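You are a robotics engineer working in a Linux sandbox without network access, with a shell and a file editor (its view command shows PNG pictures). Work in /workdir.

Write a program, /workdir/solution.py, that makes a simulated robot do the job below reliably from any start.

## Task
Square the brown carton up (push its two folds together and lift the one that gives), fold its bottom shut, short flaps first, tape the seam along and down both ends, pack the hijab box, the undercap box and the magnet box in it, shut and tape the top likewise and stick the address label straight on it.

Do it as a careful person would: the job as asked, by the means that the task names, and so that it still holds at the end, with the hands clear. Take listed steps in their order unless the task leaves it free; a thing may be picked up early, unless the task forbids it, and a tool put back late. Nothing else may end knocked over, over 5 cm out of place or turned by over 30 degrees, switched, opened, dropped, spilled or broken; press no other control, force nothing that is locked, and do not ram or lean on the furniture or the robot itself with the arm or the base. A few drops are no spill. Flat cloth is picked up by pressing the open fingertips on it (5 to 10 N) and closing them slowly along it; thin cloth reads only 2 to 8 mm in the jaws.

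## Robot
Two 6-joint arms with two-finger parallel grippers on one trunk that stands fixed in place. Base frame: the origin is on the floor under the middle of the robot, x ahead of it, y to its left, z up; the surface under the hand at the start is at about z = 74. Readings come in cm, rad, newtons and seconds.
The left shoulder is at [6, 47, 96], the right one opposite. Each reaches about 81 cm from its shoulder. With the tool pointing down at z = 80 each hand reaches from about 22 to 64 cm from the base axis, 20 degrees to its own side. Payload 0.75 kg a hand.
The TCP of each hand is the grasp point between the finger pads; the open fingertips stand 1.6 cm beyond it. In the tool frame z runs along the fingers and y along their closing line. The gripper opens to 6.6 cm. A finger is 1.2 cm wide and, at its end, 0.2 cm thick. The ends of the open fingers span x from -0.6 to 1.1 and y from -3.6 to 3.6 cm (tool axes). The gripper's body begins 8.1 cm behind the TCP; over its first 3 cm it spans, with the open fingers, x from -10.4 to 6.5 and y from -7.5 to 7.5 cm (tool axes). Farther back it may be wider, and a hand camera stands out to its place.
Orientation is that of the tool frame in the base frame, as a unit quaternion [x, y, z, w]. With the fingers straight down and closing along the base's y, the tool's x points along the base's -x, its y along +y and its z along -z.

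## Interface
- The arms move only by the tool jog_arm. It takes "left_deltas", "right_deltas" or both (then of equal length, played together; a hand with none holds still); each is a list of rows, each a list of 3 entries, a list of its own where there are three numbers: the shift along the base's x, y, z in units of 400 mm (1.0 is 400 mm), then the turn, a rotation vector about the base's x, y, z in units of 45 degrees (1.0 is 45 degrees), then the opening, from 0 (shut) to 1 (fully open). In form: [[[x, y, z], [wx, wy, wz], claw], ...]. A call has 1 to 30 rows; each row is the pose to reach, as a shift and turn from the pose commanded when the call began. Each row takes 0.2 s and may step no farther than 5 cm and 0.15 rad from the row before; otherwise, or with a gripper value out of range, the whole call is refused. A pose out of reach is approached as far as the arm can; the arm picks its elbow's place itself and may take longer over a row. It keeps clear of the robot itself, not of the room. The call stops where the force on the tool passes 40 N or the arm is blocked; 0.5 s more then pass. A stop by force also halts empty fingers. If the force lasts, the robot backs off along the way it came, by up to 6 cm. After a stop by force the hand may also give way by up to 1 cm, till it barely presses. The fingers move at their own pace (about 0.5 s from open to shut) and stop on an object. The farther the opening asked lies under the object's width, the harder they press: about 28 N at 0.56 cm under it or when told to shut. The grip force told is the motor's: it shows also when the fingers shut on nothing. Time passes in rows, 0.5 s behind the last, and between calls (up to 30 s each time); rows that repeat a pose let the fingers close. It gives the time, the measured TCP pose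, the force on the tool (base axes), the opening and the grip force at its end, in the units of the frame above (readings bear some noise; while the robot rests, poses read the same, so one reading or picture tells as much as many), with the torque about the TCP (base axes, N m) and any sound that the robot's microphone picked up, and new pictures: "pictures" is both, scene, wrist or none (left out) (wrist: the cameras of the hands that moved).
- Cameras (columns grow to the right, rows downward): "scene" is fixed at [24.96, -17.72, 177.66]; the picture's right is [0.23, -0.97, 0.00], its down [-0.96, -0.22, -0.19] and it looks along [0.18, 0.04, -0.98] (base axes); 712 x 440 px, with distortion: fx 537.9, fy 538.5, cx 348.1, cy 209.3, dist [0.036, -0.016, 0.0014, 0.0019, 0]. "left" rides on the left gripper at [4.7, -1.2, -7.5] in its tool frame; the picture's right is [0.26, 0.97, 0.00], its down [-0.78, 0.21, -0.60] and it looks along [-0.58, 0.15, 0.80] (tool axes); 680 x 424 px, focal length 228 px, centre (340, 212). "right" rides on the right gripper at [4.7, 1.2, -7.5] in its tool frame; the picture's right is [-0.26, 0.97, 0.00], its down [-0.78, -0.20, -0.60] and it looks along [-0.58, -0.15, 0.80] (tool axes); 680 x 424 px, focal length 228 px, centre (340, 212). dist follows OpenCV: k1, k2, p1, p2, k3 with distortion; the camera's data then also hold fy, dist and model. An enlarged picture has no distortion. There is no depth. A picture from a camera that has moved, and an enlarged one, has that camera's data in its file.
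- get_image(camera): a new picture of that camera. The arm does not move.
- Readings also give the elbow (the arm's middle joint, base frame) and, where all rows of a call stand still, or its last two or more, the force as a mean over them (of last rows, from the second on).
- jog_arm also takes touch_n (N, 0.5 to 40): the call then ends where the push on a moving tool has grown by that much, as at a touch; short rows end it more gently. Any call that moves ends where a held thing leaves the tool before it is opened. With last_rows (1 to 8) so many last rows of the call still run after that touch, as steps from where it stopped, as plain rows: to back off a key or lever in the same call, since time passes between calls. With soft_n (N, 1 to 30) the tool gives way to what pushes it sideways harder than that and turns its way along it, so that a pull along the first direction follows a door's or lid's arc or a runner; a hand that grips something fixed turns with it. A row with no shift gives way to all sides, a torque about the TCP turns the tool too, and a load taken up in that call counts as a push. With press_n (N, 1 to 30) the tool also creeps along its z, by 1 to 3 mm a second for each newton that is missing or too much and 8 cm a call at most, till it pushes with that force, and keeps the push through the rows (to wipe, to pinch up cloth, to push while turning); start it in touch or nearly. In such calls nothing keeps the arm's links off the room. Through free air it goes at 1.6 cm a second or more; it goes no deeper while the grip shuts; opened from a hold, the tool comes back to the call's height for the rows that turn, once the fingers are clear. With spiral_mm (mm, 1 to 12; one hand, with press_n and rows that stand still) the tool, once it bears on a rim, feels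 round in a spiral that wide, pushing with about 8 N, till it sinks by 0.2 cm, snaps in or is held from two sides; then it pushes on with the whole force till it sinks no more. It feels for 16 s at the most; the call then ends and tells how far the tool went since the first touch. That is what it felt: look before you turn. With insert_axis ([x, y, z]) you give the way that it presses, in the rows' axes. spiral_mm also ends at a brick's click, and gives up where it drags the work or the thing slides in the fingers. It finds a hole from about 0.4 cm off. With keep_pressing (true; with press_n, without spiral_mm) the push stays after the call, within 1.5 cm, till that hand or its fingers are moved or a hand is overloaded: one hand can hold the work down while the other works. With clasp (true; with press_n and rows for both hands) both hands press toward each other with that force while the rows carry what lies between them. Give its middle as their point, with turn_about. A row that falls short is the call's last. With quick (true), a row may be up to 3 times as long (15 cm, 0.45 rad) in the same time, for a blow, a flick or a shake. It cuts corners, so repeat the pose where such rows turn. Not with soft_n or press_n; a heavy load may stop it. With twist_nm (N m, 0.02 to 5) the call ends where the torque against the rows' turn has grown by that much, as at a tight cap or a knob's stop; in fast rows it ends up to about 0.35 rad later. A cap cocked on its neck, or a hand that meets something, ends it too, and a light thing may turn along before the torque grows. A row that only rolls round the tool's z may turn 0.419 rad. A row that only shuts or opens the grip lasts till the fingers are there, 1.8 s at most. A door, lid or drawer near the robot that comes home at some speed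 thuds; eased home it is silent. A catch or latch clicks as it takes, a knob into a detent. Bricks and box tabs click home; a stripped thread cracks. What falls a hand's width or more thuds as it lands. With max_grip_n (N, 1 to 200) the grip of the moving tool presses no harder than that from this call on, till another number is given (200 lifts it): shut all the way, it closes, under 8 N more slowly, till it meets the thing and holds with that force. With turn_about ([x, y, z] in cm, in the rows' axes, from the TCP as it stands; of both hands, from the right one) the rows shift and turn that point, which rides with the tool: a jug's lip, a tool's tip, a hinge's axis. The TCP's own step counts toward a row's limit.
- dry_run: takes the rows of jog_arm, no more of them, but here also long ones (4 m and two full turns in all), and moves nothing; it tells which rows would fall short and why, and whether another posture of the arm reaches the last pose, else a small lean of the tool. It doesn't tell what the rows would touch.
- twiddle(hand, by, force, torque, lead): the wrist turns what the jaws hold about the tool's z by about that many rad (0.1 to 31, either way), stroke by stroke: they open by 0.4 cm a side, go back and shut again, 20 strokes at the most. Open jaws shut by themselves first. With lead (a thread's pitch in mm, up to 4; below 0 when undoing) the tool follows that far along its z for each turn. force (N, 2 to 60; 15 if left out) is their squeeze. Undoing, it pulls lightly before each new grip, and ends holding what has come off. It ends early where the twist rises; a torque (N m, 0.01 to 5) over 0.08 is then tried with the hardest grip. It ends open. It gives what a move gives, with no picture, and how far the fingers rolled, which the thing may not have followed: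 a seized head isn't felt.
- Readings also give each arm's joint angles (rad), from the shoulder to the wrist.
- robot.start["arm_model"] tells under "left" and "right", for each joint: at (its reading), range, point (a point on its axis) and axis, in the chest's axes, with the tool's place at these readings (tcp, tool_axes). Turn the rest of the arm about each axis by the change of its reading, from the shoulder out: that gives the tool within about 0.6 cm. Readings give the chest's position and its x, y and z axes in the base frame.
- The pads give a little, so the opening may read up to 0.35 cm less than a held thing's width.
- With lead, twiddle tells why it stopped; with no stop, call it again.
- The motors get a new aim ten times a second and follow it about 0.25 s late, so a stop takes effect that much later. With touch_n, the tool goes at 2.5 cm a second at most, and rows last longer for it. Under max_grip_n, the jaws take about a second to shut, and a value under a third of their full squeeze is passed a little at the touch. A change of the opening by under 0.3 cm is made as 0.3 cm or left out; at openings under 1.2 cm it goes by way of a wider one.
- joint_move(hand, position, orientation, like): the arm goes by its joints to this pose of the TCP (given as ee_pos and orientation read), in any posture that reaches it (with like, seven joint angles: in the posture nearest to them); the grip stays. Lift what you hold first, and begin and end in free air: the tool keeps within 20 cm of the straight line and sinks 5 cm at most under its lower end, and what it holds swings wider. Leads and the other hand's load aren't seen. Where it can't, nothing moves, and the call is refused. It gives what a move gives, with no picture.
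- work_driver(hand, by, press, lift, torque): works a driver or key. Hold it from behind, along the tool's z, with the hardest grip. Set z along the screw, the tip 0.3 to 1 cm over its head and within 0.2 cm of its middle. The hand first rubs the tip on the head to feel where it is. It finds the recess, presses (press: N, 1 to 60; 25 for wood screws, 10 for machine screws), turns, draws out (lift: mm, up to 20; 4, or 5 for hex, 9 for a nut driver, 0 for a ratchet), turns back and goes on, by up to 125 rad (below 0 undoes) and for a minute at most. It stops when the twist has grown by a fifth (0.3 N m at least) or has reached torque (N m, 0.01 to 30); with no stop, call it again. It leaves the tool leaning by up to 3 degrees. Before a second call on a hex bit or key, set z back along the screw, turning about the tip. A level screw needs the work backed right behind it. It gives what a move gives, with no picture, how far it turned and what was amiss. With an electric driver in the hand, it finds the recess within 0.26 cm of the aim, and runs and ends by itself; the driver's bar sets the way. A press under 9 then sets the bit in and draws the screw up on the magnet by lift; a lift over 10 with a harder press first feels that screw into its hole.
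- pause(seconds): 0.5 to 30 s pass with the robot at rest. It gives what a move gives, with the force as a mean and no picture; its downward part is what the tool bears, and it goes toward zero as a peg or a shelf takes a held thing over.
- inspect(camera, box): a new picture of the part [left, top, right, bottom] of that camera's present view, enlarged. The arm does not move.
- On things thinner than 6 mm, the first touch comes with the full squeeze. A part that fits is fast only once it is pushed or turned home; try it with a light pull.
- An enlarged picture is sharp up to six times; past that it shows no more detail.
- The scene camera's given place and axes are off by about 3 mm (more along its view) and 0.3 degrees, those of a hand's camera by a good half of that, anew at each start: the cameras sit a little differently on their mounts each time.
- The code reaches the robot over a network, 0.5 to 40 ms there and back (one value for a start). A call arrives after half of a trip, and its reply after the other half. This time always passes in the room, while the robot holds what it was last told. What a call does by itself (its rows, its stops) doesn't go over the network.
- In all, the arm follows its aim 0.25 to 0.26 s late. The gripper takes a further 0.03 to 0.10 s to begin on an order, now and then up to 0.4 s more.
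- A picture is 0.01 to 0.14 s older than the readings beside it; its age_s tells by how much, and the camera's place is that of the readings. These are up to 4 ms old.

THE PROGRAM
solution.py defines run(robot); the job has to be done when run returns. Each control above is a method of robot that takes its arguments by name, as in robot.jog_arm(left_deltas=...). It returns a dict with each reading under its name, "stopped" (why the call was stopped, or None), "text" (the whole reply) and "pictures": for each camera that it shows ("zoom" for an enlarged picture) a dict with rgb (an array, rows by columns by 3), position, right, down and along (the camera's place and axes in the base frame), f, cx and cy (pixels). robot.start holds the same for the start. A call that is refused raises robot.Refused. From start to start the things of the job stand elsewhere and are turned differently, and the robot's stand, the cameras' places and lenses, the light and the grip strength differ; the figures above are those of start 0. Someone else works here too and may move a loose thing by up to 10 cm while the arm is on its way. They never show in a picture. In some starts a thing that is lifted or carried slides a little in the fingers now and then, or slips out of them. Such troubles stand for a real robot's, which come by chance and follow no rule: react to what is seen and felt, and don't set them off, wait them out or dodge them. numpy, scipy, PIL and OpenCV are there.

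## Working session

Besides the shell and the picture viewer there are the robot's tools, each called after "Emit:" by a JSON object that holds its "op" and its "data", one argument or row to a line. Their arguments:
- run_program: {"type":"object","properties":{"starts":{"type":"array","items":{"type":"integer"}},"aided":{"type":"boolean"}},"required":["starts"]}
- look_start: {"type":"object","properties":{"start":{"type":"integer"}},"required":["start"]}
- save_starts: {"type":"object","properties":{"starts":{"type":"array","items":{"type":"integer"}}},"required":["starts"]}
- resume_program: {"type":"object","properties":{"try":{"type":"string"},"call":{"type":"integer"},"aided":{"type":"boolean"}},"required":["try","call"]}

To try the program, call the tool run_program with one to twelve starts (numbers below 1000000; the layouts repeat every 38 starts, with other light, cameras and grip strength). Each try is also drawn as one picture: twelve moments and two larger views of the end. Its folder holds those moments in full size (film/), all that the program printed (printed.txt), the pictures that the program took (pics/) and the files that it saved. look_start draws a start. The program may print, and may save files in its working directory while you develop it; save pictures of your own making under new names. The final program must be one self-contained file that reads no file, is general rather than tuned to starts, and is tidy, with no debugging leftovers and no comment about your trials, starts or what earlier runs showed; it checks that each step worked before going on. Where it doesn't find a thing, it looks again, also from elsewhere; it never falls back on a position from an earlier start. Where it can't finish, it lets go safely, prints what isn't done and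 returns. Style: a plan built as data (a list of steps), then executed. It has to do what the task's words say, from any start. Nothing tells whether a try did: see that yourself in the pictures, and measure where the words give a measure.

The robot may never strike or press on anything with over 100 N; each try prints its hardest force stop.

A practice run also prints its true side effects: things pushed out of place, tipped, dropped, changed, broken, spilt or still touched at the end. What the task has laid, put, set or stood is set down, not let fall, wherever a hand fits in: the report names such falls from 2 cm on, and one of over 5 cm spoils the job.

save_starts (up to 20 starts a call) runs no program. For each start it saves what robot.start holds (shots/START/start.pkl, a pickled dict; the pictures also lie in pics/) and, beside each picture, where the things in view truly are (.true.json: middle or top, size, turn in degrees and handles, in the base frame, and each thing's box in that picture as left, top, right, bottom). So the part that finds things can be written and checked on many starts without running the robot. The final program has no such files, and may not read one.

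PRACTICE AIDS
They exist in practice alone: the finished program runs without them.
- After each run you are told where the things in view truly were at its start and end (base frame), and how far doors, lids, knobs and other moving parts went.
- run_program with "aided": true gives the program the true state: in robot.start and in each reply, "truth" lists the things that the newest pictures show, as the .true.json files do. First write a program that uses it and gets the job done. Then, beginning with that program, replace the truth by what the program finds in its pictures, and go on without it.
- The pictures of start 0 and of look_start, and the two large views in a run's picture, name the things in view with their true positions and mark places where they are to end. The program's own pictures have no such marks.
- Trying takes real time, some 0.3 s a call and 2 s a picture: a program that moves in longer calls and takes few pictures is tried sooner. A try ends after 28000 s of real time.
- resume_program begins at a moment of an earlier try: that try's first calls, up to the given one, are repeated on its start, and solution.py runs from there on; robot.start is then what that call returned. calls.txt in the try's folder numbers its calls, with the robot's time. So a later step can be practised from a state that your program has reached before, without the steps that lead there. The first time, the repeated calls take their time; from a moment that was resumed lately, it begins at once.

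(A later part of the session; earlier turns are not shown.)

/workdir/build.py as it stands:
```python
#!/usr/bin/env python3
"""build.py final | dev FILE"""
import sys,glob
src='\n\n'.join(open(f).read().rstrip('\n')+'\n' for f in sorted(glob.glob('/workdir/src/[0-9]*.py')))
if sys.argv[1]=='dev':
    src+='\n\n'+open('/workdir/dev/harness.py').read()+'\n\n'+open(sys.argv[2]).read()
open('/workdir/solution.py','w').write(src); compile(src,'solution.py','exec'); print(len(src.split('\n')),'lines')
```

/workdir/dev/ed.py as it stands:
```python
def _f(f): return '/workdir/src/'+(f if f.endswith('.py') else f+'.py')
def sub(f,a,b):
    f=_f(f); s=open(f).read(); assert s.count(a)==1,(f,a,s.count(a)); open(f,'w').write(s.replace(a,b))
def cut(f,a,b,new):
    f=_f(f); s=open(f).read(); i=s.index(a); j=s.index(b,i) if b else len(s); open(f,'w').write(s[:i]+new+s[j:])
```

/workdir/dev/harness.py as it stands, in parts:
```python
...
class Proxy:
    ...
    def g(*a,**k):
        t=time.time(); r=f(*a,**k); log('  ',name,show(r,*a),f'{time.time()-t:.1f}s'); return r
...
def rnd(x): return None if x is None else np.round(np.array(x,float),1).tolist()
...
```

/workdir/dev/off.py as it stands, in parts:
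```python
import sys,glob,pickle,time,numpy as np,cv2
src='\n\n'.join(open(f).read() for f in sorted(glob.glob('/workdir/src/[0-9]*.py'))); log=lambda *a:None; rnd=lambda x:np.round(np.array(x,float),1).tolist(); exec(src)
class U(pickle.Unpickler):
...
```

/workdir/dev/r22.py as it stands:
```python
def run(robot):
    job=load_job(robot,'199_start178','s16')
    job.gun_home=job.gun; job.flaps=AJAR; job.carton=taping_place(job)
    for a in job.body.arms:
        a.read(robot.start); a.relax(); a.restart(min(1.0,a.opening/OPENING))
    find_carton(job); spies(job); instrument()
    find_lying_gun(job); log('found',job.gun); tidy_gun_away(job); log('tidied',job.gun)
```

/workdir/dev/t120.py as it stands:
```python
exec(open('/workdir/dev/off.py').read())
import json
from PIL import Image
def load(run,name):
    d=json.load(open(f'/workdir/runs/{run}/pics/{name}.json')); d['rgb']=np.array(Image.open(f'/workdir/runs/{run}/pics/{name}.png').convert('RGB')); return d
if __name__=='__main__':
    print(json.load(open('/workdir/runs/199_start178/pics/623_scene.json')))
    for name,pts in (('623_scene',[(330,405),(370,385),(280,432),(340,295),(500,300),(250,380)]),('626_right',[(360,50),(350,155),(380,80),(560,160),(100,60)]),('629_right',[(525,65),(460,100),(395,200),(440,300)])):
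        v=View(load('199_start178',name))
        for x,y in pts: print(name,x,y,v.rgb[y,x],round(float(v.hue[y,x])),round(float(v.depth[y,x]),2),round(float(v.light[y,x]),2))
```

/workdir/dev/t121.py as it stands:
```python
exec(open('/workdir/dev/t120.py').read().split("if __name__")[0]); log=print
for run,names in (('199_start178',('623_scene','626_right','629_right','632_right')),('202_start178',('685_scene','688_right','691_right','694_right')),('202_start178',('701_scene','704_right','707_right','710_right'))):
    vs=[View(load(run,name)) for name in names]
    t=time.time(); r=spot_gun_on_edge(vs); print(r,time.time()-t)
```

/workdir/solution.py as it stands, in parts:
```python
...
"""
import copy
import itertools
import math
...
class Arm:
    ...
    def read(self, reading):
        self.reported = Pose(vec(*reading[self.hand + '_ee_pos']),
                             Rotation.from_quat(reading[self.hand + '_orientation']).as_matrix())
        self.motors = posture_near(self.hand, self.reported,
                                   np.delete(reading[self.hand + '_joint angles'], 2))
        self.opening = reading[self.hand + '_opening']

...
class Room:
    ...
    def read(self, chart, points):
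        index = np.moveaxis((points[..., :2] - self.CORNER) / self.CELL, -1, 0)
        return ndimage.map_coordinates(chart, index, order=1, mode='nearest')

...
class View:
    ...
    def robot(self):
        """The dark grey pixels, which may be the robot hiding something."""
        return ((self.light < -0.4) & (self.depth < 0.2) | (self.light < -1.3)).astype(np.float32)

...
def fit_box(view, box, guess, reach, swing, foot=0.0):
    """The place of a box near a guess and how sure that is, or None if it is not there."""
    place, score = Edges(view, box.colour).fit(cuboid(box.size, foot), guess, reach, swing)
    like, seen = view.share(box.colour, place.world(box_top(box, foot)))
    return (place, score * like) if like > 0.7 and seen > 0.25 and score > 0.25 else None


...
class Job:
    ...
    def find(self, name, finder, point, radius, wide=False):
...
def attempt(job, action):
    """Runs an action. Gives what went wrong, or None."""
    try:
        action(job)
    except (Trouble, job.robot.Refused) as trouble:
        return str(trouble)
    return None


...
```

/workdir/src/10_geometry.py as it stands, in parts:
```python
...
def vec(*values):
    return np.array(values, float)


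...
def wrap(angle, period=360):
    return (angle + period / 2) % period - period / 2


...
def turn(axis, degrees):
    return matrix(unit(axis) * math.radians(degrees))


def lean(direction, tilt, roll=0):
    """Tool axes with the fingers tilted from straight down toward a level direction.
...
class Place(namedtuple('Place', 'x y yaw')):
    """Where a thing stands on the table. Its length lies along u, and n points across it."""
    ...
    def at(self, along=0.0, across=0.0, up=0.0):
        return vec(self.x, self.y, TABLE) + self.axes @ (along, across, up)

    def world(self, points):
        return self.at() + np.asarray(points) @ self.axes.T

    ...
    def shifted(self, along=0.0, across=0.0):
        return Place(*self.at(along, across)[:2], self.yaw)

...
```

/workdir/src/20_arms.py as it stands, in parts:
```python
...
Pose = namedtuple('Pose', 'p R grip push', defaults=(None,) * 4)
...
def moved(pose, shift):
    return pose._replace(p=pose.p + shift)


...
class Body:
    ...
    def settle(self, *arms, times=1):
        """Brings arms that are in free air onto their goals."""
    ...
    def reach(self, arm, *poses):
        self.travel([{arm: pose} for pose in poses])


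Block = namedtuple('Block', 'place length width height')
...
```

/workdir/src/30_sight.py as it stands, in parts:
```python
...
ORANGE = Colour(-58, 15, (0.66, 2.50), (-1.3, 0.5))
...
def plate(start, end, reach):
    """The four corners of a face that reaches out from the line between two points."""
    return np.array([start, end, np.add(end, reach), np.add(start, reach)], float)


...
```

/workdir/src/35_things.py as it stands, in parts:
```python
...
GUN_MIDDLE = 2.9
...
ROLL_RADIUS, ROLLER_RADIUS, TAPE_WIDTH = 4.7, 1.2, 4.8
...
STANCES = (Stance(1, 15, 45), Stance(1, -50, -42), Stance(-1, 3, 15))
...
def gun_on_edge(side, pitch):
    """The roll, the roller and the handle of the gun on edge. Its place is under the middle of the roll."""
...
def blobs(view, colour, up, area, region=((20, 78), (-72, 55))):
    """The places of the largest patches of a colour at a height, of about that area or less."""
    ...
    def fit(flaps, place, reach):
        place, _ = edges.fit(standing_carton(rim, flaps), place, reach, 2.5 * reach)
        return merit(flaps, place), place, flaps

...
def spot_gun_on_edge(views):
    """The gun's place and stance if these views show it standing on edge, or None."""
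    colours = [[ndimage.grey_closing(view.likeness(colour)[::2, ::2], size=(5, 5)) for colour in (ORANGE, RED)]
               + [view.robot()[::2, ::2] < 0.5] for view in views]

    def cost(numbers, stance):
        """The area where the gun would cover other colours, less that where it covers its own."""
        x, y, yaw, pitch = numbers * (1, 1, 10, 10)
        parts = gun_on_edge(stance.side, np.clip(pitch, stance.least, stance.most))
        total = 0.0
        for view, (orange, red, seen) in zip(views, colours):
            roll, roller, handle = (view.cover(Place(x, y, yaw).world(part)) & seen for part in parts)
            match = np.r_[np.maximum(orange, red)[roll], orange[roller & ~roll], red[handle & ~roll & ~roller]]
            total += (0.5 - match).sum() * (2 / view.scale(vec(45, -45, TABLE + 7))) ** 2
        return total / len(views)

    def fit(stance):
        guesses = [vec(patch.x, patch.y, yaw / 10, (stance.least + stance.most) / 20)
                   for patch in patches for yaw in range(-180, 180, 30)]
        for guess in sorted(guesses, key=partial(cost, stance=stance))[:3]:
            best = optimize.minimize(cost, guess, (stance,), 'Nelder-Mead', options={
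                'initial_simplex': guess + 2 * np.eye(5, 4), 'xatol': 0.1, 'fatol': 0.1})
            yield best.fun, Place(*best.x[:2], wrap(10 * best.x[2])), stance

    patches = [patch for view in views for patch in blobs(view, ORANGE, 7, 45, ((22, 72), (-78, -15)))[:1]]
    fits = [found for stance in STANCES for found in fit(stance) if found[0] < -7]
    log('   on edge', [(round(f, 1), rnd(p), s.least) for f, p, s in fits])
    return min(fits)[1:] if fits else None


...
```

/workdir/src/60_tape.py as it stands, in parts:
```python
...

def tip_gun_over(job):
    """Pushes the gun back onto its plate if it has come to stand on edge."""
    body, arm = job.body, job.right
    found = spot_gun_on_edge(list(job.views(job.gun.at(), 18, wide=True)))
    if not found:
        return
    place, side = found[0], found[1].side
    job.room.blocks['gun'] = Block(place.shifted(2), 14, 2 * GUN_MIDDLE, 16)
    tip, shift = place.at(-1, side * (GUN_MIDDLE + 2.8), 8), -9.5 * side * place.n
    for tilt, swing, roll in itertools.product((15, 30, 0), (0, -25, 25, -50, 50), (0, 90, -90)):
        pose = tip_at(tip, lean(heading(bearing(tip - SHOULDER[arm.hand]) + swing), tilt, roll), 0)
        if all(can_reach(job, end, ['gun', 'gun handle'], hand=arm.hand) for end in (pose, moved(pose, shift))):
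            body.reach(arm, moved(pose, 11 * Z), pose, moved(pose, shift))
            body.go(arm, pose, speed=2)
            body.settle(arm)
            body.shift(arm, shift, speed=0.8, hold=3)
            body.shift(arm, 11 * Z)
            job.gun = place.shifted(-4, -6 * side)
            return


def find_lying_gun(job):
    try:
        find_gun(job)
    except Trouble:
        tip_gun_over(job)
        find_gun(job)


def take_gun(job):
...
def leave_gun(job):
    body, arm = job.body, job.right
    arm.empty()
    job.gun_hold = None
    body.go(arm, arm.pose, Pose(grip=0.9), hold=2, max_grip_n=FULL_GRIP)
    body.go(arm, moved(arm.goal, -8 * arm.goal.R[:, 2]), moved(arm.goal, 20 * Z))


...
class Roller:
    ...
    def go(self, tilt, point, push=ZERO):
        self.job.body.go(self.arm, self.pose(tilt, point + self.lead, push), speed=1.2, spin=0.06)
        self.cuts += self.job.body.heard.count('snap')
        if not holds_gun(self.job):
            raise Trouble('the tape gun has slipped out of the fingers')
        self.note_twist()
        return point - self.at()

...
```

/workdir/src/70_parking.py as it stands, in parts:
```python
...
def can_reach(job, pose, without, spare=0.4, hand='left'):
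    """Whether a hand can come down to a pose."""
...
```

View /workdir/v/a.png

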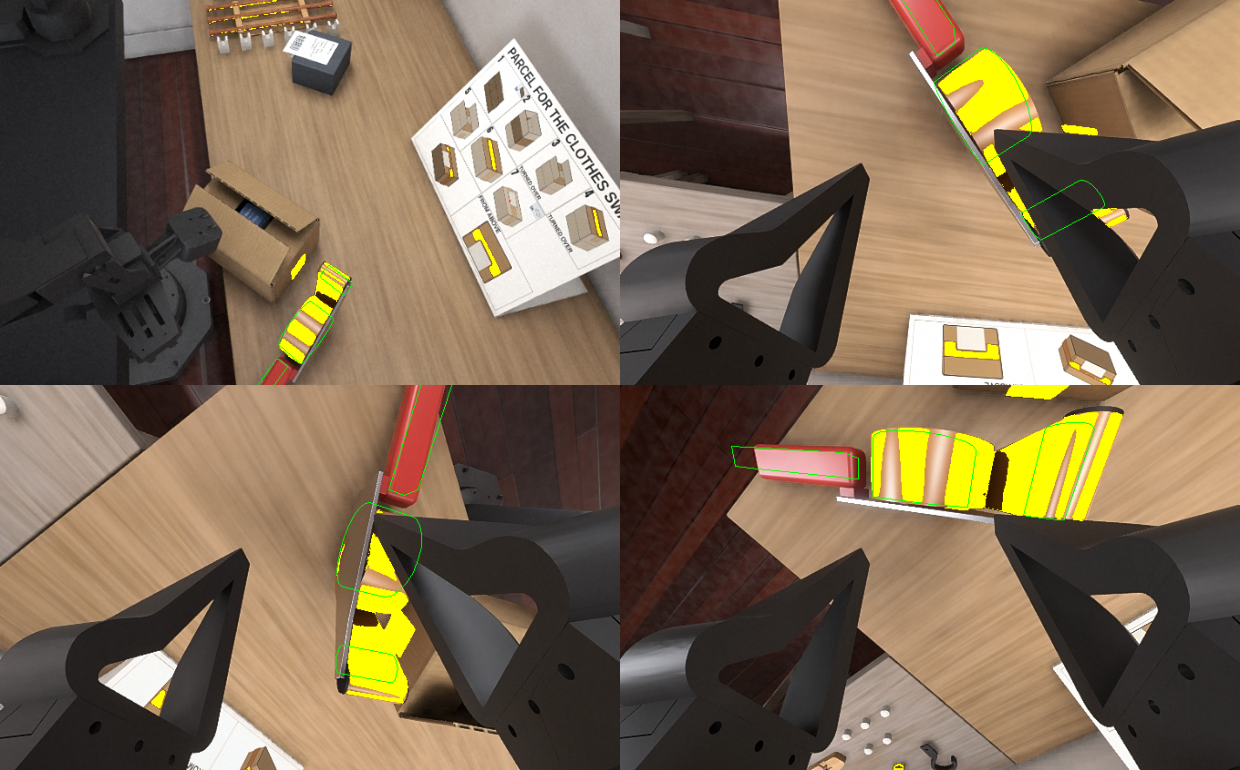

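```bash
cd /workdir/dev; python - <<'E'
from ed import *
sub('35_things','''        guesses = [vec(patch.x, patch.y, yaw / 10, (stance.least + stance.most) / 20)
                   for patch in patches for yaw in range(-180, 180, 30)]
        for guess in sorted(guesses, key=partial(cost, stance=stance))[:3]:
''','''        guesses = [vec(x, y, yaw / 10, (stance.least + stance.most) / 20)
                   for x, y in seeds for yaw in range(-180, 180, 15)]
        for guess in sorted(guesses, key=partial(cost, stance=stance))[:3]:
''')
sub('35_things','''    patches = [patch for view in views for patch in blobs(view, ORANGE, 7, 45, ((22, 72), (-78, -15)))[:1]]
    fits = [found for stance in STANCES for found in fit(stance) if found[0] < -7]
''','''    seeds = {(3 * round(patch.x / 3) + dx, 3 * round(patch.y / 3) + dy)
             for view in views for patch in blobs(view, ORANGE, 7, 45, ((22, 72), (-78, -15)))[:2]
             for dx, dy in ((0, 0), (3, 0), (-3, 0), (0, 3), (0, -3))}
    fits = [found for stance in STANCES for found in fit(stance) if found[0] < -11]
''')
E
cd ..; sed -i "s/('202_start178',('701_scene'/('203_start178',('731_scene','734_right','737_right','740_right')),('202_start178',('701_scene'/" dev/t121.py; python dev/t121.py | sed 's/np.float64//g' | cut -c1-330; python build.py dev dev/r22.py
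```

```text
   on edge [((-14.6), [44.2, -39.6, -2.3], 15), ((-14.5), [44.0, -39.6, -1.5], 15), ((-14.5), [44.5, -39.5, -4.0], 15)]
(Place(x=(44.211205828815196), y=(-39.56040111460449), yaw=(-2.2706792380630816)), Stance(side=1, least=15, most=45)) 5.041997909545898
   on edge [((-34.0), [57.1, -42.4, 13.1], -50), ((-42.6), [55.7, -42.8, 8.0], -50), ((-33.2), [57.1, -42.6, 11.9], -50), ((-13.6), [50.1, -43.5, 6.1], 3)]
(Place(x=(55.73726217783878), y=(-42.82292469496857), yaw=(8.047759196130187)), Stance(side=1, least=-50, most=-42)) 4.833283424377441
   on edge [((-14.0), [49.1, -34.7, 38.8], 15)]
(Place(x=(49.06285734937046), y=(-34.670661427640155), yaw=(38.77994627836574)), Stance(side=1, least=15, most=45)) 4.73882794380188
   on edge [((-22.0), [52.2, -35.6, 6.9], 15), ((-22.1), [52.6, -35.2, 8.2], 15), ((-22.1), [52.1, -35.5, 6.8], 15), ((-18.6), [52.5, -35.2, 9.4], 3), ((-15.4), [52.7, -33.4, 15.6], 3), ((-18.6), [52.7, -35.3, 9.2], 3)]
(Place(x=(52.147087553771286), y=(-35.46383123101441), yaw=(6.787187987434919)), Stance(side=1, least=15, most=45)) 6.24901819229126
3355 lines
```

Emit:
{"op": "resume_program", "data": {
  "try": "202_start178",
  "call": 653,
  "aided": true
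}}

```text
start 178: the program crashed; ended at 1497 s after 42 calls; force stops 0; side effects: none; picture: runs/204_start178/film.png
truly, at the start (base frame, cm): brown carton middle [49.2, -7.9, 74.2], turned -80.0 degrees; hijab box middle [61.2, 10.6, 75.9], turned -174.0 degrees; brown carton inside top [44.8, -8.7, 81.8], turned -80.0 degrees; undercap box middle [44.5, 12.5, 75.7], turned -58.0 degrees; magnet box middle [48.4, 27.4, 75.3], turned 30.0 degrees; address label middle [63.2, 29.5, 81.5], turned -126.0 degrees; brown carton left bottom flap middle [40.2, -6.0, 74.8], turned to 0.0 degrees (shut 90.0, open 0.0); brown carton front bottom flap middle [40.4, -9.5, 74.2], turned to 0.0 degrees (shut 90.0, open 0.0); rung bracket middle [42.5, 40.5, 76.1], turned -94.0 degrees; rung bracket middle [48.3, 40.5, 76.1], turned -90.0 degrees; brown carton left wall middle [48.6, -4.4, 74.8], turned to 2.0 degrees (shut 90.0, open 0.0); rung bracket middle [54.1, 40.5, 76.1], turned -86.0 degrees; label feeder middle [65.3, 28.0, 77.7], turned -126.0 degrees; brown carton back bottom flap middle [43.1, -24.2, 75.1], turned to 0.0 degrees (shut 90.0, open 0.0); rung bracket middle [59.9, 40.5, 76.1], turned -94.0 degrees; brown carton back wall middle [51.8, -22.7, 75.1], turned to 178.0 degrees (shut 90.0, open 0.0)
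truly, at the end (base frame, cm): brown carton middle [47.4, -9.1, 79.2], turned -47.0 degrees; undercap box middle [41.6, -14.5, 79.8], turned -135.0 degrees; magnet box middle [41.6, -14.9, 82.8], turned -135.0 degrees; address label middle [63.2, 29.5, 81.5], turned -126.0 degrees; brown carton back top flap middle [38.8, -17.9, 86.6], turned to 53.0 degrees (shut 90.0, open 0.0); brown carton right top flap middle [46.8, -20.1, 83.6], turned to 94.3 degrees (shut 90.0, open 0.0); red tape gun middle [50.2, -42.9, 78.9], turned 30.0 degrees; brown carton right wall middle [49.5, -22.8, 79.2], turned to 87.5 degrees (shut 90.0, open 0.0); brown carton back wall middle [36.5, -20.0, 79.2], turned to 92.5 degrees (shut 90.0, open 0.0); brown carton front top flap middle [45.1, -11.2, 86.6], turned to 52.8 degrees (shut 90.0, open 0.0); brown carton left top flap middle [37.1, -9.1, 83.8], turned to 92.5 degrees (shut 90.0, open 0.0); brown carton left bottom flap middle [37.1, -9.1, 74.6], turned to 90.1 degrees (shut 90.0, open 0.0); brown carton left wall middle [34.3, -6.4, 79.2], turned to 87.5 degrees (shut 90.0, open 0.0); rung bracket middle [42.5, 40.5, 76.1], turned -94.0 degrees; rung bracket middle [48.3, 40.5, 76.1], turned -90.0 degrees; rung bracket middle [54.1, 40.5, 76.1], turned -86.0 degrees
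truly, parts that move: brown carton left bottom flap turns from 90 (shut) to 0 (open) degrees: 0 at the start, 0 to 90.1 on the way, 90.1 at the end; brown carton front bottom flap turns from 90 (shut) to 0 (open) degrees: 0 at the start, 0 to 0 on the way, 0 at the end; brown carton left wall turns from 90 (shut) to 0 (open) degrees: 2 at the start, 2 to 87.5 on the way, 87.5 at the end; brown carton back bottom flap turns from 90 (shut) to 0 (open) degrees: 0 at the start, 0 to 0 on the way, 0 at the end; brown carton back wall turns from 90 (shut) to 0 (open) degrees: 178 at the start, 92.5 to 178 on the way, 92.5 at the end; brown carton right top flap turns from 90 (shut) to 0 (open) degrees: 94.3 at the start, 94.3 to 94.3 on the way, 94.3 at the end; brown carton right wall turns from 90 (shut) to 0 (open) degrees: 87.5 at the start, 87.5 to 87.5 on the way, 87.5 at the end; brown carton back top flap turns from 90 (shut) to 0 (open) degrees: 53 at the start, 53 to 53 on the way, 53 at the end
Traceback (most recent call last):
  File "solution.py", line 2158, in find_lying_gun
    find_gun(job)
    ~~~~~~~~^^^^^
  File "solution.py", line 1386, in find_gun
    job.gun = job.find('tape gun', lambda view: fit_gun(view, guess, 16, 32) or spot_gun(view),
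              ~~~~~~~~^^^^^^^^^^^^^^^^^^^^^^^^^^^^^^^^^^^^^^^^^^^^^^^^^^^^^^^^^^^^^^^^^^^^^^^^^
  File "solution.py", line 1268, in find
    raise Trouble(f'the {name} is not to be seen')
<run_path>.Trouble: the tape gun is not to be seen

During handling of the above exception, another exception occurred:

Traceback (most recent call last):
  File "solution.py", line 3354, in run
    find_lying_gun(job); log('found',job.gun); tidy_gun_away(job); log('tidied',job.gun)
    ~~~~~~~~~~~~~~^^^^^
  File "solution.py", line 2161, in find_lying_gun
    find_gun(job)
    ~~~~~~~~^^^^^
  File "solution.py", line 1386, in find_gun
    job.gun = job.find('tape gun', lambda view: fit_gun(view, guess, 16, 32) or spot_gun(view),
              ~~~~~~~~^^^^^^^^^^^^^^^^^^^^^^^^^^^^^^^^^^^^^^^^^^^^^^^^^^^^^^^^^^^^^^^^^^^^^^^^^
  File "solution.py", line 1268, in find
    raise Trouble(f'the {name} is not to be seen')
<run_path>.Trouble: the tape gun is not to be seen
```

```bash
cd /workdir; sed 's/np.float64//g' runs/204_start178/log.txt | cut -c1-260 | head -40; ls runs/204_start178/pics | grep png | head -40 | tr '\n' ' '
```

```text
   on edge [((-14.2), [49.0, -35.5, 40.0], 15)]
714_right.png 718_zoom.png 720_scene.png 723_right.png 726_right.png 729_right.png 732_scene.png 735_right.png 738_right.png 741_right.png 748_scene.png 751_right.png 754_right.png 757_right.png 
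```

```bash
cd /workdir/dev; python - <<'E'
from ed import *
sub('35_things','''"""The gun's place and stance if these views show it standing on edge, or None."""''','''"""The gun's place, side and pitch if these views show it standing on edge, or None."""''')
sub('35_things','''            yield best.fun, Place(*best.x[:2], wrap(10 * best.x[2])), stance
''','''            x, y, yaw, pitch = best.x * (1, 1, 10, 10)
            yield best.fun, Place(x, y, wrap(yaw)), stance.side, np.clip(pitch, stance.least, stance.most)
''')
sub('35_things',"[(round(f, 1), rnd(p), s.least) for f, p, s in fits]","[(round(f, 1), rnd(p), s, round(t)) for f, p, s, t in fits]")
cut('60_tape','def tip_gun_over(job):','def find_lying_gun(job):','''def tip_gun_over(job):
    """Takes a gun that has come to stand on edge by its handle, and rolls it back onto its plate."""
    body, arm = job.body, job.right
    found = spot_gun_on_edge(list(job.views(job.gun.at(), 18, wide=True)))
    if not found:
        return
    place, side, pitch = found
    parts = gun_on_edge(side, pitch)
    end, neck = parts[2][[0, 3, 4, 7]].mean(axis=0), parts[2][[1, 2, 5, 6]].mean(axis=0)
    handle = place.world(neck + (0.17 if pitch > 0 else 0.7) * (end - neck))
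    pivot = place.at(0, -side * TAPE_WIDTH / 2)
    job.room.blocks['gun'] = Block(place, 26, 2 * GUN_MIDDLE, np.vstack(parts)[:, 2].max())
    for tilt, roll in itertools.product((20, 35, 5), (180, 0)):
        path = [Pose(pivot + R @ (handle - pivot), R @ lean(place.u, tilt, roll), 0)
                for R in (turn(place.u, side * angle) for angle in range(0, 57, 8))]
        if all(can_reach(job, pose, ['gun', 'gun handle'], hand=arm.hand) for pose in (path[0], path[-1])):
            grasp = path[0]._replace(grip=1)
            body.reach(arm, moved(grasp, -12 * grasp.R[:, 2]), *path)
            body.go(arm, moved(grasp, -4 * grasp.R[:, 2]), speed=2)
            body.settle(arm)
            body.go(arm, grasp, speed=1)
            body.go(arm, Pose(grip=0), hold=6)
            body.go(arm, *path, speed=1, may_stop=True)
            job.gun = place.shifted(-4, -6 * side)
            leave_gun(job)
            return


''')
E
cd ..; python build.py dev dev/r22.py
```

```text
3363 lines
```

Emit:
{"op": "resume_program", "data": {
  "try": "202_start178",
  "call": 653,
  "aided": true
}}

```text
start 178: the program ran to its end; ended at 1538 s after 73 calls; force stops 0; side effects: none; picture: runs/205_start178/film.png
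truly, at the start (base frame, cm): brown carton middle [49.2, -7.9, 74.2], turned -80.0 degrees; hijab box middle [61.2, 10.6, 75.9], turned -174.0 degrees; brown carton inside top [44.8, -8.7, 81.8], turned -80.0 degrees; undercap box middle [44.5, 12.5, 75.7], turned -58.0 degrees; magnet box middle [48.4, 27.4, 75.3], turned 30.0 degrees; address label middle [63.2, 29.5, 81.5], turned -126.0 degrees; brown carton left bottom flap middle [40.2, -6.0, 74.8], turned to 0.0 degrees (shut 90.0, open 0.0); brown carton front bottom flap middle [40.4, -9.5, 74.2], turned to 0.0 degrees (shut 90.0, open 0.0); rung bracket middle [42.5, 40.5, 76.1], turned -94.0 degrees; rung bracket middle [48.3, 40.5, 76.1], turned -90.0 degrees; brown carton left wall middle [48.6, -4.4, 74.8], turned to 2.0 degrees (shut 90.0, open 0.0); rung bracket middle [54.1, 40.5, 76.1], turned -86.0 degrees; label feeder middle [65.3, 28.0, 77.7], turned -126.0 degrees; brown carton back bottom flap middle [43.1, -24.2, 75.1], turned to 0.0 degrees (shut 90.0, open 0.0); rung bracket middle [59.9, 40.5, 76.1], turned -94.0 degrees; brown carton back wall middle [51.8, -22.7, 75.1], turned to 178.0 degrees (shut 90.0, open 0.0)
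truly, at the end (base frame, cm): brown carton middle [47.4, -9.1, 79.2], turned -47.0 degrees; undercap box middle [41.6, -14.5, 79.8], turned -135.0 degrees; magnet box middle [41.6, -14.9, 82.8], turned -135.0 degrees; address label middle [63.2, 29.5, 81.5], turned -126.0 degrees; brown carton back top flap middle [38.8, -17.9, 86.6], turned to 53.0 degrees (shut 90.0, open 0.0); brown carton back wall middle [36.5, -20.0, 79.2], turned to 92.5 degrees (shut 90.0, open 0.0); brown carton right top flap middle [46.8, -20.1, 83.6], turned to 94.3 degrees (shut 90.0, open 0.0); rung bracket middle [42.5, 40.5, 76.1], turned -94.0 degrees; brown carton front top flap middle [45.1, -11.2, 86.6], turned to 52.8 degrees (shut 90.0, open 0.0); brown carton left top flap middle [37.1, -9.1, 83.8], turned to 92.5 degrees (shut 90.0, open 0.0); rung bracket middle [48.3, 40.5, 76.1], turned -90.0 degrees; brown carton right wall middle [49.5, -22.8, 79.2], turned to 87.5 degrees (shut 90.0, open 0.0); rung bracket middle [54.1, 40.5, 76.1], turned -86.0 degrees; brown carton left wall middle [34.3, -6.4, 79.2], turned to 87.5 degrees (shut 90.0, open 0.0); red tape gun middle [54.9, -40.2, 76.9], turned 20.0 degrees; rung middle [56.5, 45.7, 75.9], turned 0.0 degrees
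truly, parts that move: brown carton left bottom flap turns from 90 (shut) to 0 (open) degrees: 0 at the start, 0 to 90.1 on the way, 90.1 at the end; brown carton front bottom flap turns from 90 (shut) to 0 (open) degrees: 0 at the start, 0 to 0 on the way, 0 at the end; brown carton left wall turns from 90 (shut) to 0 (open) degrees: 2 at the start, 2 to 87.5 on the way, 87.5 at the end; brown carton back bottom flap turns from 90 (shut) to 0 (open) degrees: 0 at the start, 0 to 90 on the way, 90 at the end; brown carton back wall turns from 90 (shut) to 0 (open) degrees: 178 at the start, 92.5 to 178 on the way, 92.5 at the end; brown carton right top flap turns from 90 (shut) to 0 (open) degrees: 94.3 at the start, 94.3 to 94.3 on the way, 94.3 at the end; brown carton right wall turns from 90 (shut) to 0 (open) degrees: 87.5 at the start, 87.5 to 87.5 on the way, 87.5 at the end; brown carton back top flap turns from 90 (shut) to 0 (open) degrees: 53 at the start, 53 to 53 on the way, 53 at the end
```

```bash
cd /workdir; sed 's/np.float64//g' runs/205_start178/log.txt | cut -c1-260 | head -40; ls runs/205_start178/pics | grep png | head -40 | tr '\n' ' '
```

```text
   on edge [((-14.5), [49.0, -35.5, 40.6], 1, 27)]
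   grip 0.1 5.88
found Place(x=(52.233410539601124), y=(-42.74168683388139), yaw=(18.218070865675315))
   grip 9.6 2.19
   grip 32.7 2.19
   gun hold True [0.5, 0.0, -0.2] -1.4 2.19
   gun_sits_well True TRUE droop -1 centre [0.5, 0.4, 2.7] handle [-8.8, -1.6, 2.8] 0.6s
   gun hold True [0.2, 0.0, 0.0] 1.0 2.19
   gun_sits_well True TRUE droop 0 centre [0.6, 0.4, 2.7] handle [-8.8, -1.6, 2.7] 0.6s
   grip 10.1 2.19
   grip 0.0 5.91
tidied Place(x=(54.637090909090915), y=(-40.09163636363637), yaw=(20.73613482017709))
714_right.png 718_zoom.png 720_scene.png 723_right.png 726_right.png 729_right.png 731_scene.png 734_right.png 737_right.png 740_right.png 751_scene.png 754_right.png 756_scene.png 759_right.png 761_scene.png 764_right.png 769_right.png 775_right.png 778_right.png 787_scene.png 
```

```bash
cd /workdir; cp -r src src_bak19; cat > build.py <<'E'
#!/usr/bin/env python3
"""build.py final | dev FILE"""
import sys,glob,re
src='\n\n'.join(open(f).read().rstrip('\n')+'\n' for f in sorted(glob.glob('/workdir/src/[0-9]*.py')))
if sys.argv[1]=='dev':
    src+='\n\n'+open('/workdir/dev/harness.py').read()+'\n\n'+open(sys.argv[2]).read()
else:
    src=re.sub(r'^ *log\(.*\n','',src,flags=re.M)
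open('/workdir/solution.py','w').write(src); compile(src,'solution.py','exec'); print(len(src.split('\n')),'lines')
E
python build.py final; grep -n "rnd(\| log(\|truth\|open(\|pickle\|print(" solution.py; awk 'length>116{print FILENAME": "FNR": "length}' solution.py; python -m pyflakes solution.py 2>&1 | head; cat > dev/lint.py <<'E'
import ast,re,builtins,collections
src=open('/workdir/solution.py').read(); t=ast.parse(src)
words=collections.Counter(re.findall(r'[A-Za-z_]\w*',re.sub(r'#.*','',src)))
top=set()
for n in t.body:
    if isinstance(n,(ast.FunctionDef,ast.ClassDef)): top.add(n.name)
    elif isinstance(n,ast.Assign): top|={x.id for tg in n.targets for x in ast.walk(tg) if isinstance(x,ast.Name)}
    elif isinstance(n,(ast.Import,ast.ImportFrom)): top|={(a.asname or a.name) for a in n.names}
print('unused top',[n for n in top if words[n]<2])
print('unused methods',[f.name for c in t.body if isinstance(c,ast.ClassDef) for f in c.body if isinstance(f,ast.FunctionDef) and words[f.name]<2 and not f.name.startswith('__')])
names=[n.name for n in t.body if isinstance(n,(ast.FunctionDef,ast.ClassDef))]; print('dups',[n for n,c in collections.Counter(names).items() if c>1])
fs=[f for n in t.body for f in ([n] if isinstance(n,ast.FunctionDef) else [m for m in getattr(n,'body',[]) if isinstance(m,ast.FunctionDef)])]
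for f in fs:
    st={x.id for x in ast.walk(f) if isinstance(x,ast.Name) and isinstance(x.ctx,ast.Store)}|{a.arg for a in ast.walk(f) if isinstance(a,ast.arg)}|{g.name for g in ast.walk(f) if isinstance(g,ast.FunctionDef) and g is not f}|{h.name for h in ast.walk(f) if isinstance(h,ast.ExceptHandler) and h.name}
    ld={x.id for x in ast.walk(f) if isinstance(x,ast.Name) and isinstance(x.ctx,ast.Load)}
    u=st-ld-{'_','self'}; m=ld-st-top-set(dir(builtins))
    if u or m: print(f.name,f.lineno,'unused',u,'undefined',m)
attrs=collections.Counter(x.attr for x in ast.walk(t) if isinstance(x,ast.Attribute) and isinstance(x.ctx,ast.Load))
print('attrs never read',{x.attr for x in ast.walk(t) if isinstance(x,ast.Attribute) and isinstance(x.ctx,ast.Store)}-set(attrs))
E
python dev/lint.py; cat dev/harness.py | head -70; cat dev/full.py
```

```text
3161 lines
2515:def footprint(box, step=1.4):
2550:        swept = np.vstack([start.toward(nudge.end, share).world(footprint(box)) for share in (0.3, 0.6, 1)])
2593:        self.body, self.hand = Place(0, 0, 0).world(footprint(box)), descent_points(hold)
2603:        self._need(0.6 + 0.6 * margin, Place(0, 0, 0).world(footprint(box, 0.7)),
3149:        print(f'Trying to {step.what}: {trouble}.')
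3160:    print('Not done: ' + '; '.join(step.what for step in undone) + '.' if undone else 'All done.')
python3.13: No module named pyflakes
unused top ['run', 'copy']
unused methods []
dups []
pack 2908 unused {'seen'} undefined set()
attrs never read set()
import pickle,time,json,sys,traceback,os,glob
np.set_printoptions(precision=2, suppress=True, linewidth=160)
LOGF=None
def log(*a):
    global LOGF
    LOGF=LOGF or open('log.txt','w'); print(*a,file=LOGF,flush=True)
class Proxy:
    def __init__(s,robot,calls=0): s._r=robot; s.start=robot.start; s.Refused=robot.Refused; s.calls=calls; s.truth={}; s.time=robot.start.get('time',0); s._note(robot.start)
    def _note(s,r):
        if r.get('truth'):
            s.newest=r['truth']
            for t in r['truth']: s.truth[t['name']]=dict(t,call=s.calls)
        s.time=r.get('time',s.time)
    def __getattr__(s,name):
        f=getattr(s._r,name)
        def call(**k):
            s.calls+=1; r=f(**k); s._note(r)
            x=' | '.join(l for l in r['text'].split('\n') if l and not l.startswith(('time','left_','right_','chest','left joints allow','right joints allow','stop')))
            if k.get('max_grip_n') and 'right_deltas' in k: log('   grip',r['right_gripper_force'],r['right_opening'])
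            if name in('jog_arm','joint_move','pause') and (r.get('stopped') or x): log(f'   !! call {s.calls}',r.get('stopped') or '',x[:200])
            return r
        return call
def pack_state(o):
    return o
def save_job(job,tag):
    r=job.robot; job.robot=job.body.robot=None; wm=job.body.__dict__.pop('move',None)
    mod=sys.modules.get(Job.__module__)
    try:
        import io
        class P(pickle.Pickler):
            def persistent_id(s,o):
                if isinstance(o,type) and globals().get(o.__name__) is o and o.__module__==Job.__module__: return o.__name__
                if callable(o) and getattr(o,'__name__',None) and globals().get(o.__name__) is o and getattr(o,'__module__',None)==Job.__module__: return o.__name__
        with open(f'state_{tag}.pkl','wb') as f: P(f).dump((r.calls,job))
    finally:
        job.robot=job.body.robot=r
        if wm: job.body.move=wm
    log(f'== saved {tag} call {r.calls} t={r.time:.0f}')
def load_job(robot,run,tag):
    class U(pickle.Unpickler):
        def persistent_load(s,n): return globals()[n]
    d=sorted(glob.glob(f'/workdir/runs/{run}*'))[0]
    calls,job=U(open(f'{d}/state_{tag}.pkl','rb')).load()
    job.robot=job.body.robot=Proxy(robot,calls); return job
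def tr(job,name):
    return job.robot.truth.get(name)

def truth_carton(job):
    o={t['name'][13:] or 'front wall':t for t in job.robot.newest if t['name'].startswith('brown') and 'centre' in t}
    ang={''.join(w[0] for w in k.split()):round(t['now']) for k,t in o.items() if 'now' in t}
    P=None; f=o.get('front wall')
    if f and f['centre'][2]<75: P=Place(*f['centre'][:2],f['yaw'])
    elif f and job.carton:
        yaw=job.carton.yaw+wrap(f['yaw']-job.carton.yaw,180); c=vec(*f['centre']); n=heading(yaw+90)
        P=Place(*(c+n*7.55*np.sign((job.carton.at()-c)@n))[:2],yaw)
    return P,ang,f and (f['centre'][2],f['tilt'])
def spy(name,show):
    f=globals()[name]
    def g(*a,**k):
        t=time.time(); r=f(*a,**k); log('  ',name,show(r,*a),f'{time.time()-t:.1f}s'); return r
    g.__name__=name; globals()[name]=g
JOB=[None]
def rnd(x): return None if x is None else np.round(np.array(x,float),1).tolist()
def keep(kind,view,**k):
    job=JOB[0]; os.makedirs('views',exist_ok=True)
    pickle.dump(dict(kind=kind,rgb=view.rgb,eye=view.eye,axes=view.axes,focal=view.focal,centre=view.centre,lens=view.lens,balance=view.balance,truth=job.robot.newest,**k),open(f'views/{job.robot.calls:04d}_{kind}.pkl','wb'))
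def spies(job):
    JOB[0]=job
    def tc(): P,a,z=truth_carton(job); return f'TRUE {rnd(P)} {a} {z}'
    def flat(r,view,*a): return f'{rnd(r)} TRUE {rnd(truth_carton(job)[0])}'
def run(robot):
    job=Job(Proxy(robot)); trace_roller(job,False); go_on(job)
```

```bash
cd /workdir; sed -n '/^def pack(/,$p' src/75_boxes.py; sed -n '/^def confirm_carton/,/^def /p' src/50_carton.py; grep -n "#" solution.py | grep -v -- "-----" | cut -c1-150; cat dev/t105.py
```

```text
def pack(job, box):
    """Lays a box across the middle of the carton, on the boxes that are in it."""
    body, arm = job.body, job.left
    level = FLOOR + sum(other.size[2] for other in BOXES if other not in job.boxes)
    for _ in range(3):
        shift_carton(job, job.standing, 2.5, 7)
        find_box(job, box)
        grasps = take(1, packing_grasps(job, box))
        if grasps:
            break
        make_room(job)
    else:
        raise Trouble(f'the hand cannot take the {box.name} to pack it')
    take_box(job, box, *grasps[0])
    body.reach(arm, *packing_path(job, box, job.held.hold, level))
    confirm_carton(job)
    hold = hold_now(job)
    if not same_hold(hold, job.held.hold, 1.8, 15):
        raise Trouble(f'the {box.name} has slid in the fingers')
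    path = packing_path(job, box, hold, level)
    body.go(arm, *path[:3], speed=1.5)
    body.settle(arm, times=2)
    body.go(arm, *path[3:], moved(path[-1], -0.4 * Z), speed=0.8)
    let_go(job)
    body.go(arm, *path[-2::-1], speed=1.5)
    across = job.carton._replace(yaw=job.carton.yaw + 90)
    seen, _ = job.find(f'{box.name} in the carton', lambda view: fit_box(view, box, across, 3, 15, level),
                       across.at(up=level), 12)
    log('   packed', rnd(job.carton.local(seen.at())), round(seen.yaw - across.yaw))
    del job.boxes[box]
def confirm_carton(job):
    """Makes sure that nobody has moved the squared carton while the hands were on their way."""
    faces = standing_carton(job.rim, job.flaps) if job.rim else lying_carton(90)
    edges = Edges(job.look()).without_robot()
    seen, score = edges.fit(faces, job.carton, 10, 20)
    here = edges.fit(faces, job.carton, 0.8, 2)[1]
    log('   confirm', rnd(job.carton.local(seen.at())), round(seen.yaw - job.carton.yaw), round(score, 2), round(here, 2))
    if (not seen.near(job.carton, 1.5, 4) and score > 1.12 * here
            and edges.novelty(Edges(job.carton_view), faces, seen) > 0.06):
        raise Trouble('the carton is no longer where it was')


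def squaring_poses(job, place):
19:# Geometry
121:# The arms
136:# The joints are soft: their stiffness (N cm/rad), how far friction and gravity leave them behind
137:# their command (rad), and how uncertain the torques are that follow from this (N cm).
143:# A pose of the TCP, the opening (0 to 1) and the force to exert there. None keeps what was.
395:            # Open fingers that come off something that they touched have lost nothing.
605:# Pictures
608:# A tint is (log red/green, log blue/green). Pictures are balanced to give wood and card this one.
611:# Hue is the bearing of the tint, depth its length, and light the log brightness over the wood's.
612:# Pale colours burn out to white in a bright picture.
907:# The things of the job
919:# The carton's place is the middle of the wall that it lies on, or else of its footprint.
925:# The height of the long flaps' hinges as the carton stands on its open top flaps or on its bottom.
928:# How far each upper flap is folded in from upright, and how far the walls are out of square.
932:# The tape gun lies on its side, its length along u.
938:# The ways that the gun can stand on edge: the side of n that its hub faces, and how far its head is
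939:# pitched up. It then rests on roll and handle, on roll and roller, or on roller and handle.
1142:# Looking around
1280:        # With the fingers straight down, the readings place the tool well.
1421:    # The foot of a shiny thing mirrors the table, so only its upper part shows.
1443:# Making up the carton
1506:# Where both hands hold the carton's ends: how high and how far across, how far they are rolled
1507:# about its length, and how far each is tilted about the line through its fingertips.
1508:# The fingertips bear the carton's weight only at tilts up to about 15 degrees.
1606:# Where the left and the right fingertips may bear on the flat carton to slide it, the best first.
1774:        # The softer an arm is, the better it tells the force.
1984:        # The flatter a flap lies, the less backing its push needs.
2059:# Taping
2062:# The right hand's pose in the gun's axes as it takes the handle. Friction alone does not keep the
2063:# heavy head up, so the gun is let tip between the fingers until its handle rests against the hand.
2073:# On the seam the gun leans toward the robot until the roller's near end bears right under the
2074:# fingers. More upright, it would rock from one flap onto the other and stop laying tape.
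2077:# The degrees by which the handle has twisted for each cm that it has forced the fingers apart.
2472:# Making room: the boxes wait where they are out of the way and can be taken to be packed
2475:# How far the fingers are tilted along the box, and how far along it they hold it.
2520:# Where the fingertip begins, its shift, how hard it presses down, and where that brings the box.
2537:        # Borne on too near its leading edge, the box would tip over it.
2553:            # A push against a side is less sure of its end, and less so the farther out the box is.
2676:# Moving and packing the boxes
2683:# A box in the left hand: the TCP's pose in its axes, where it stood, and how its top looked then.
2940:# The label
2947:# Where the label's far end hangs, from the fingertips that hold it.
2950:# How the fingers lean along the label, which side the camera is on, and how they slant across it.
3085:# The plan
import sys,glob,cv2,numpy as np
rows=[]
for r in sorted(glob.glob(f'/workdir/runs/{sys.argv[1]}_start*')):
    if 'UNDONE' in open(r+'/printed.txt').read() or 'Not done' in open(r+'/printed.txt').read(): continue
    ps=sorted(glob.glob(r+'/pics/*.png'),key=lambda p:int(p.split('/')[-1].split('_')[0]))
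    z=[p for p in ps if 'zoom' in p][-1]
    # the last pair of pictures of both hands, taken one after the other
    pairs=[(a,b) for a,b in zip(ps,ps[1:]) if 'left' in a and 'right' in b and '000_' not in a]
    ims=[cv2.resize(cv2.imread(z),(280,173),interpolation=cv2.INTER_AREA)]
    for pr in (pairs[0],pairs[-1]):
        for p in pr: ims.append(cv2.resize(cv2.imread(p)[20:320,190:490],(173,173),interpolation=cv2.INTER_AREA))
    im=np.hstack(ims); cv2.putText(im,r.split('start')[1],(3,14),0,0.5,(0,255,255),1); rows.append(im)
s=float(sys.argv[2]) if len(sys.argv)>2 else 0.75
if len(rows)%2: rows.append(rows[0]*0)
cv2.imwrite('/workdir/v/a.png',cv2.resize(np.vstack([np.hstack(rows[i:i+2]) for i in range(0,len(rows),2)]),None,fx=s,fy=s,interpolation=cv2.INTER_AREA))
```

```bash
cd /workdir; grep -n "copy\." dev/harness.py src/*.py | head -3; cd dev; python - <<'E'
from ed import *
sub('10_geometry','import copy\n','')
cut('75_boxes',"    seen, _ = job.find(f'{box.name} in the carton'","    del job.boxes[box]",'''    job.find(f'{box.name} in the carton', lambda view: fit_box(view, box, across, 3, 15, level),
             across.at(up=level), 12)
''')
sub('90_plan','''    """Runs an action. Gives what went wrong, or None."""
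    try:
        action(job)
    except (Trouble, job.robot.Refused) as trouble:
        return str(trouble)''','''    """Runs an action. Gives what went wrong, or None."""
    try:
        action(job)
    except (Trouble, job.robot.Refused) as trouble:
        return str(trouble)
    except (ArithmeticError, LookupError, ValueError, cv2.error) as error:
        return f'the pictures or readings make no sense ({error})\'''')
E
cd ..; python build.py final; python dev/lint.py; sed -n '/^def attempt/,/^def carry_out/p' solution.py; sed -n '/^def pack(/,/^# ---/p' solution.py | tail -10; cp -r src src_bak20; cp solution.py final_a.py
```

```text
3162 lines
unused top ['run']
unused methods []
dups []
attrs never read set()
def attempt(job, action):
    """Runs an action. Gives what went wrong, or None."""
    try:
        action(job)
    except (Trouble, job.robot.Refused) as trouble:
        return str(trouble)
    except (ArithmeticError, LookupError, ValueError, cv2.error) as error:
        return f'the pictures or readings make no sense ({error})'
    return None


def carry_out(job, step):
    body.go(arm, *path[3:], moved(path[-1], -0.4 * Z), speed=0.8)
    let_go(job)
    body.go(arm, *path[-2::-1], speed=1.5)
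    across = job.carton._replace(yaw=job.carton.yaw + 90)
    job.find(f'{box.name} in the carton', lambda view: fit_box(view, box, across, 3, 15, level),
             across.at(up=level), 12)
    del job.boxes[box]


# --------------------------------------------------------------------------------------------
```

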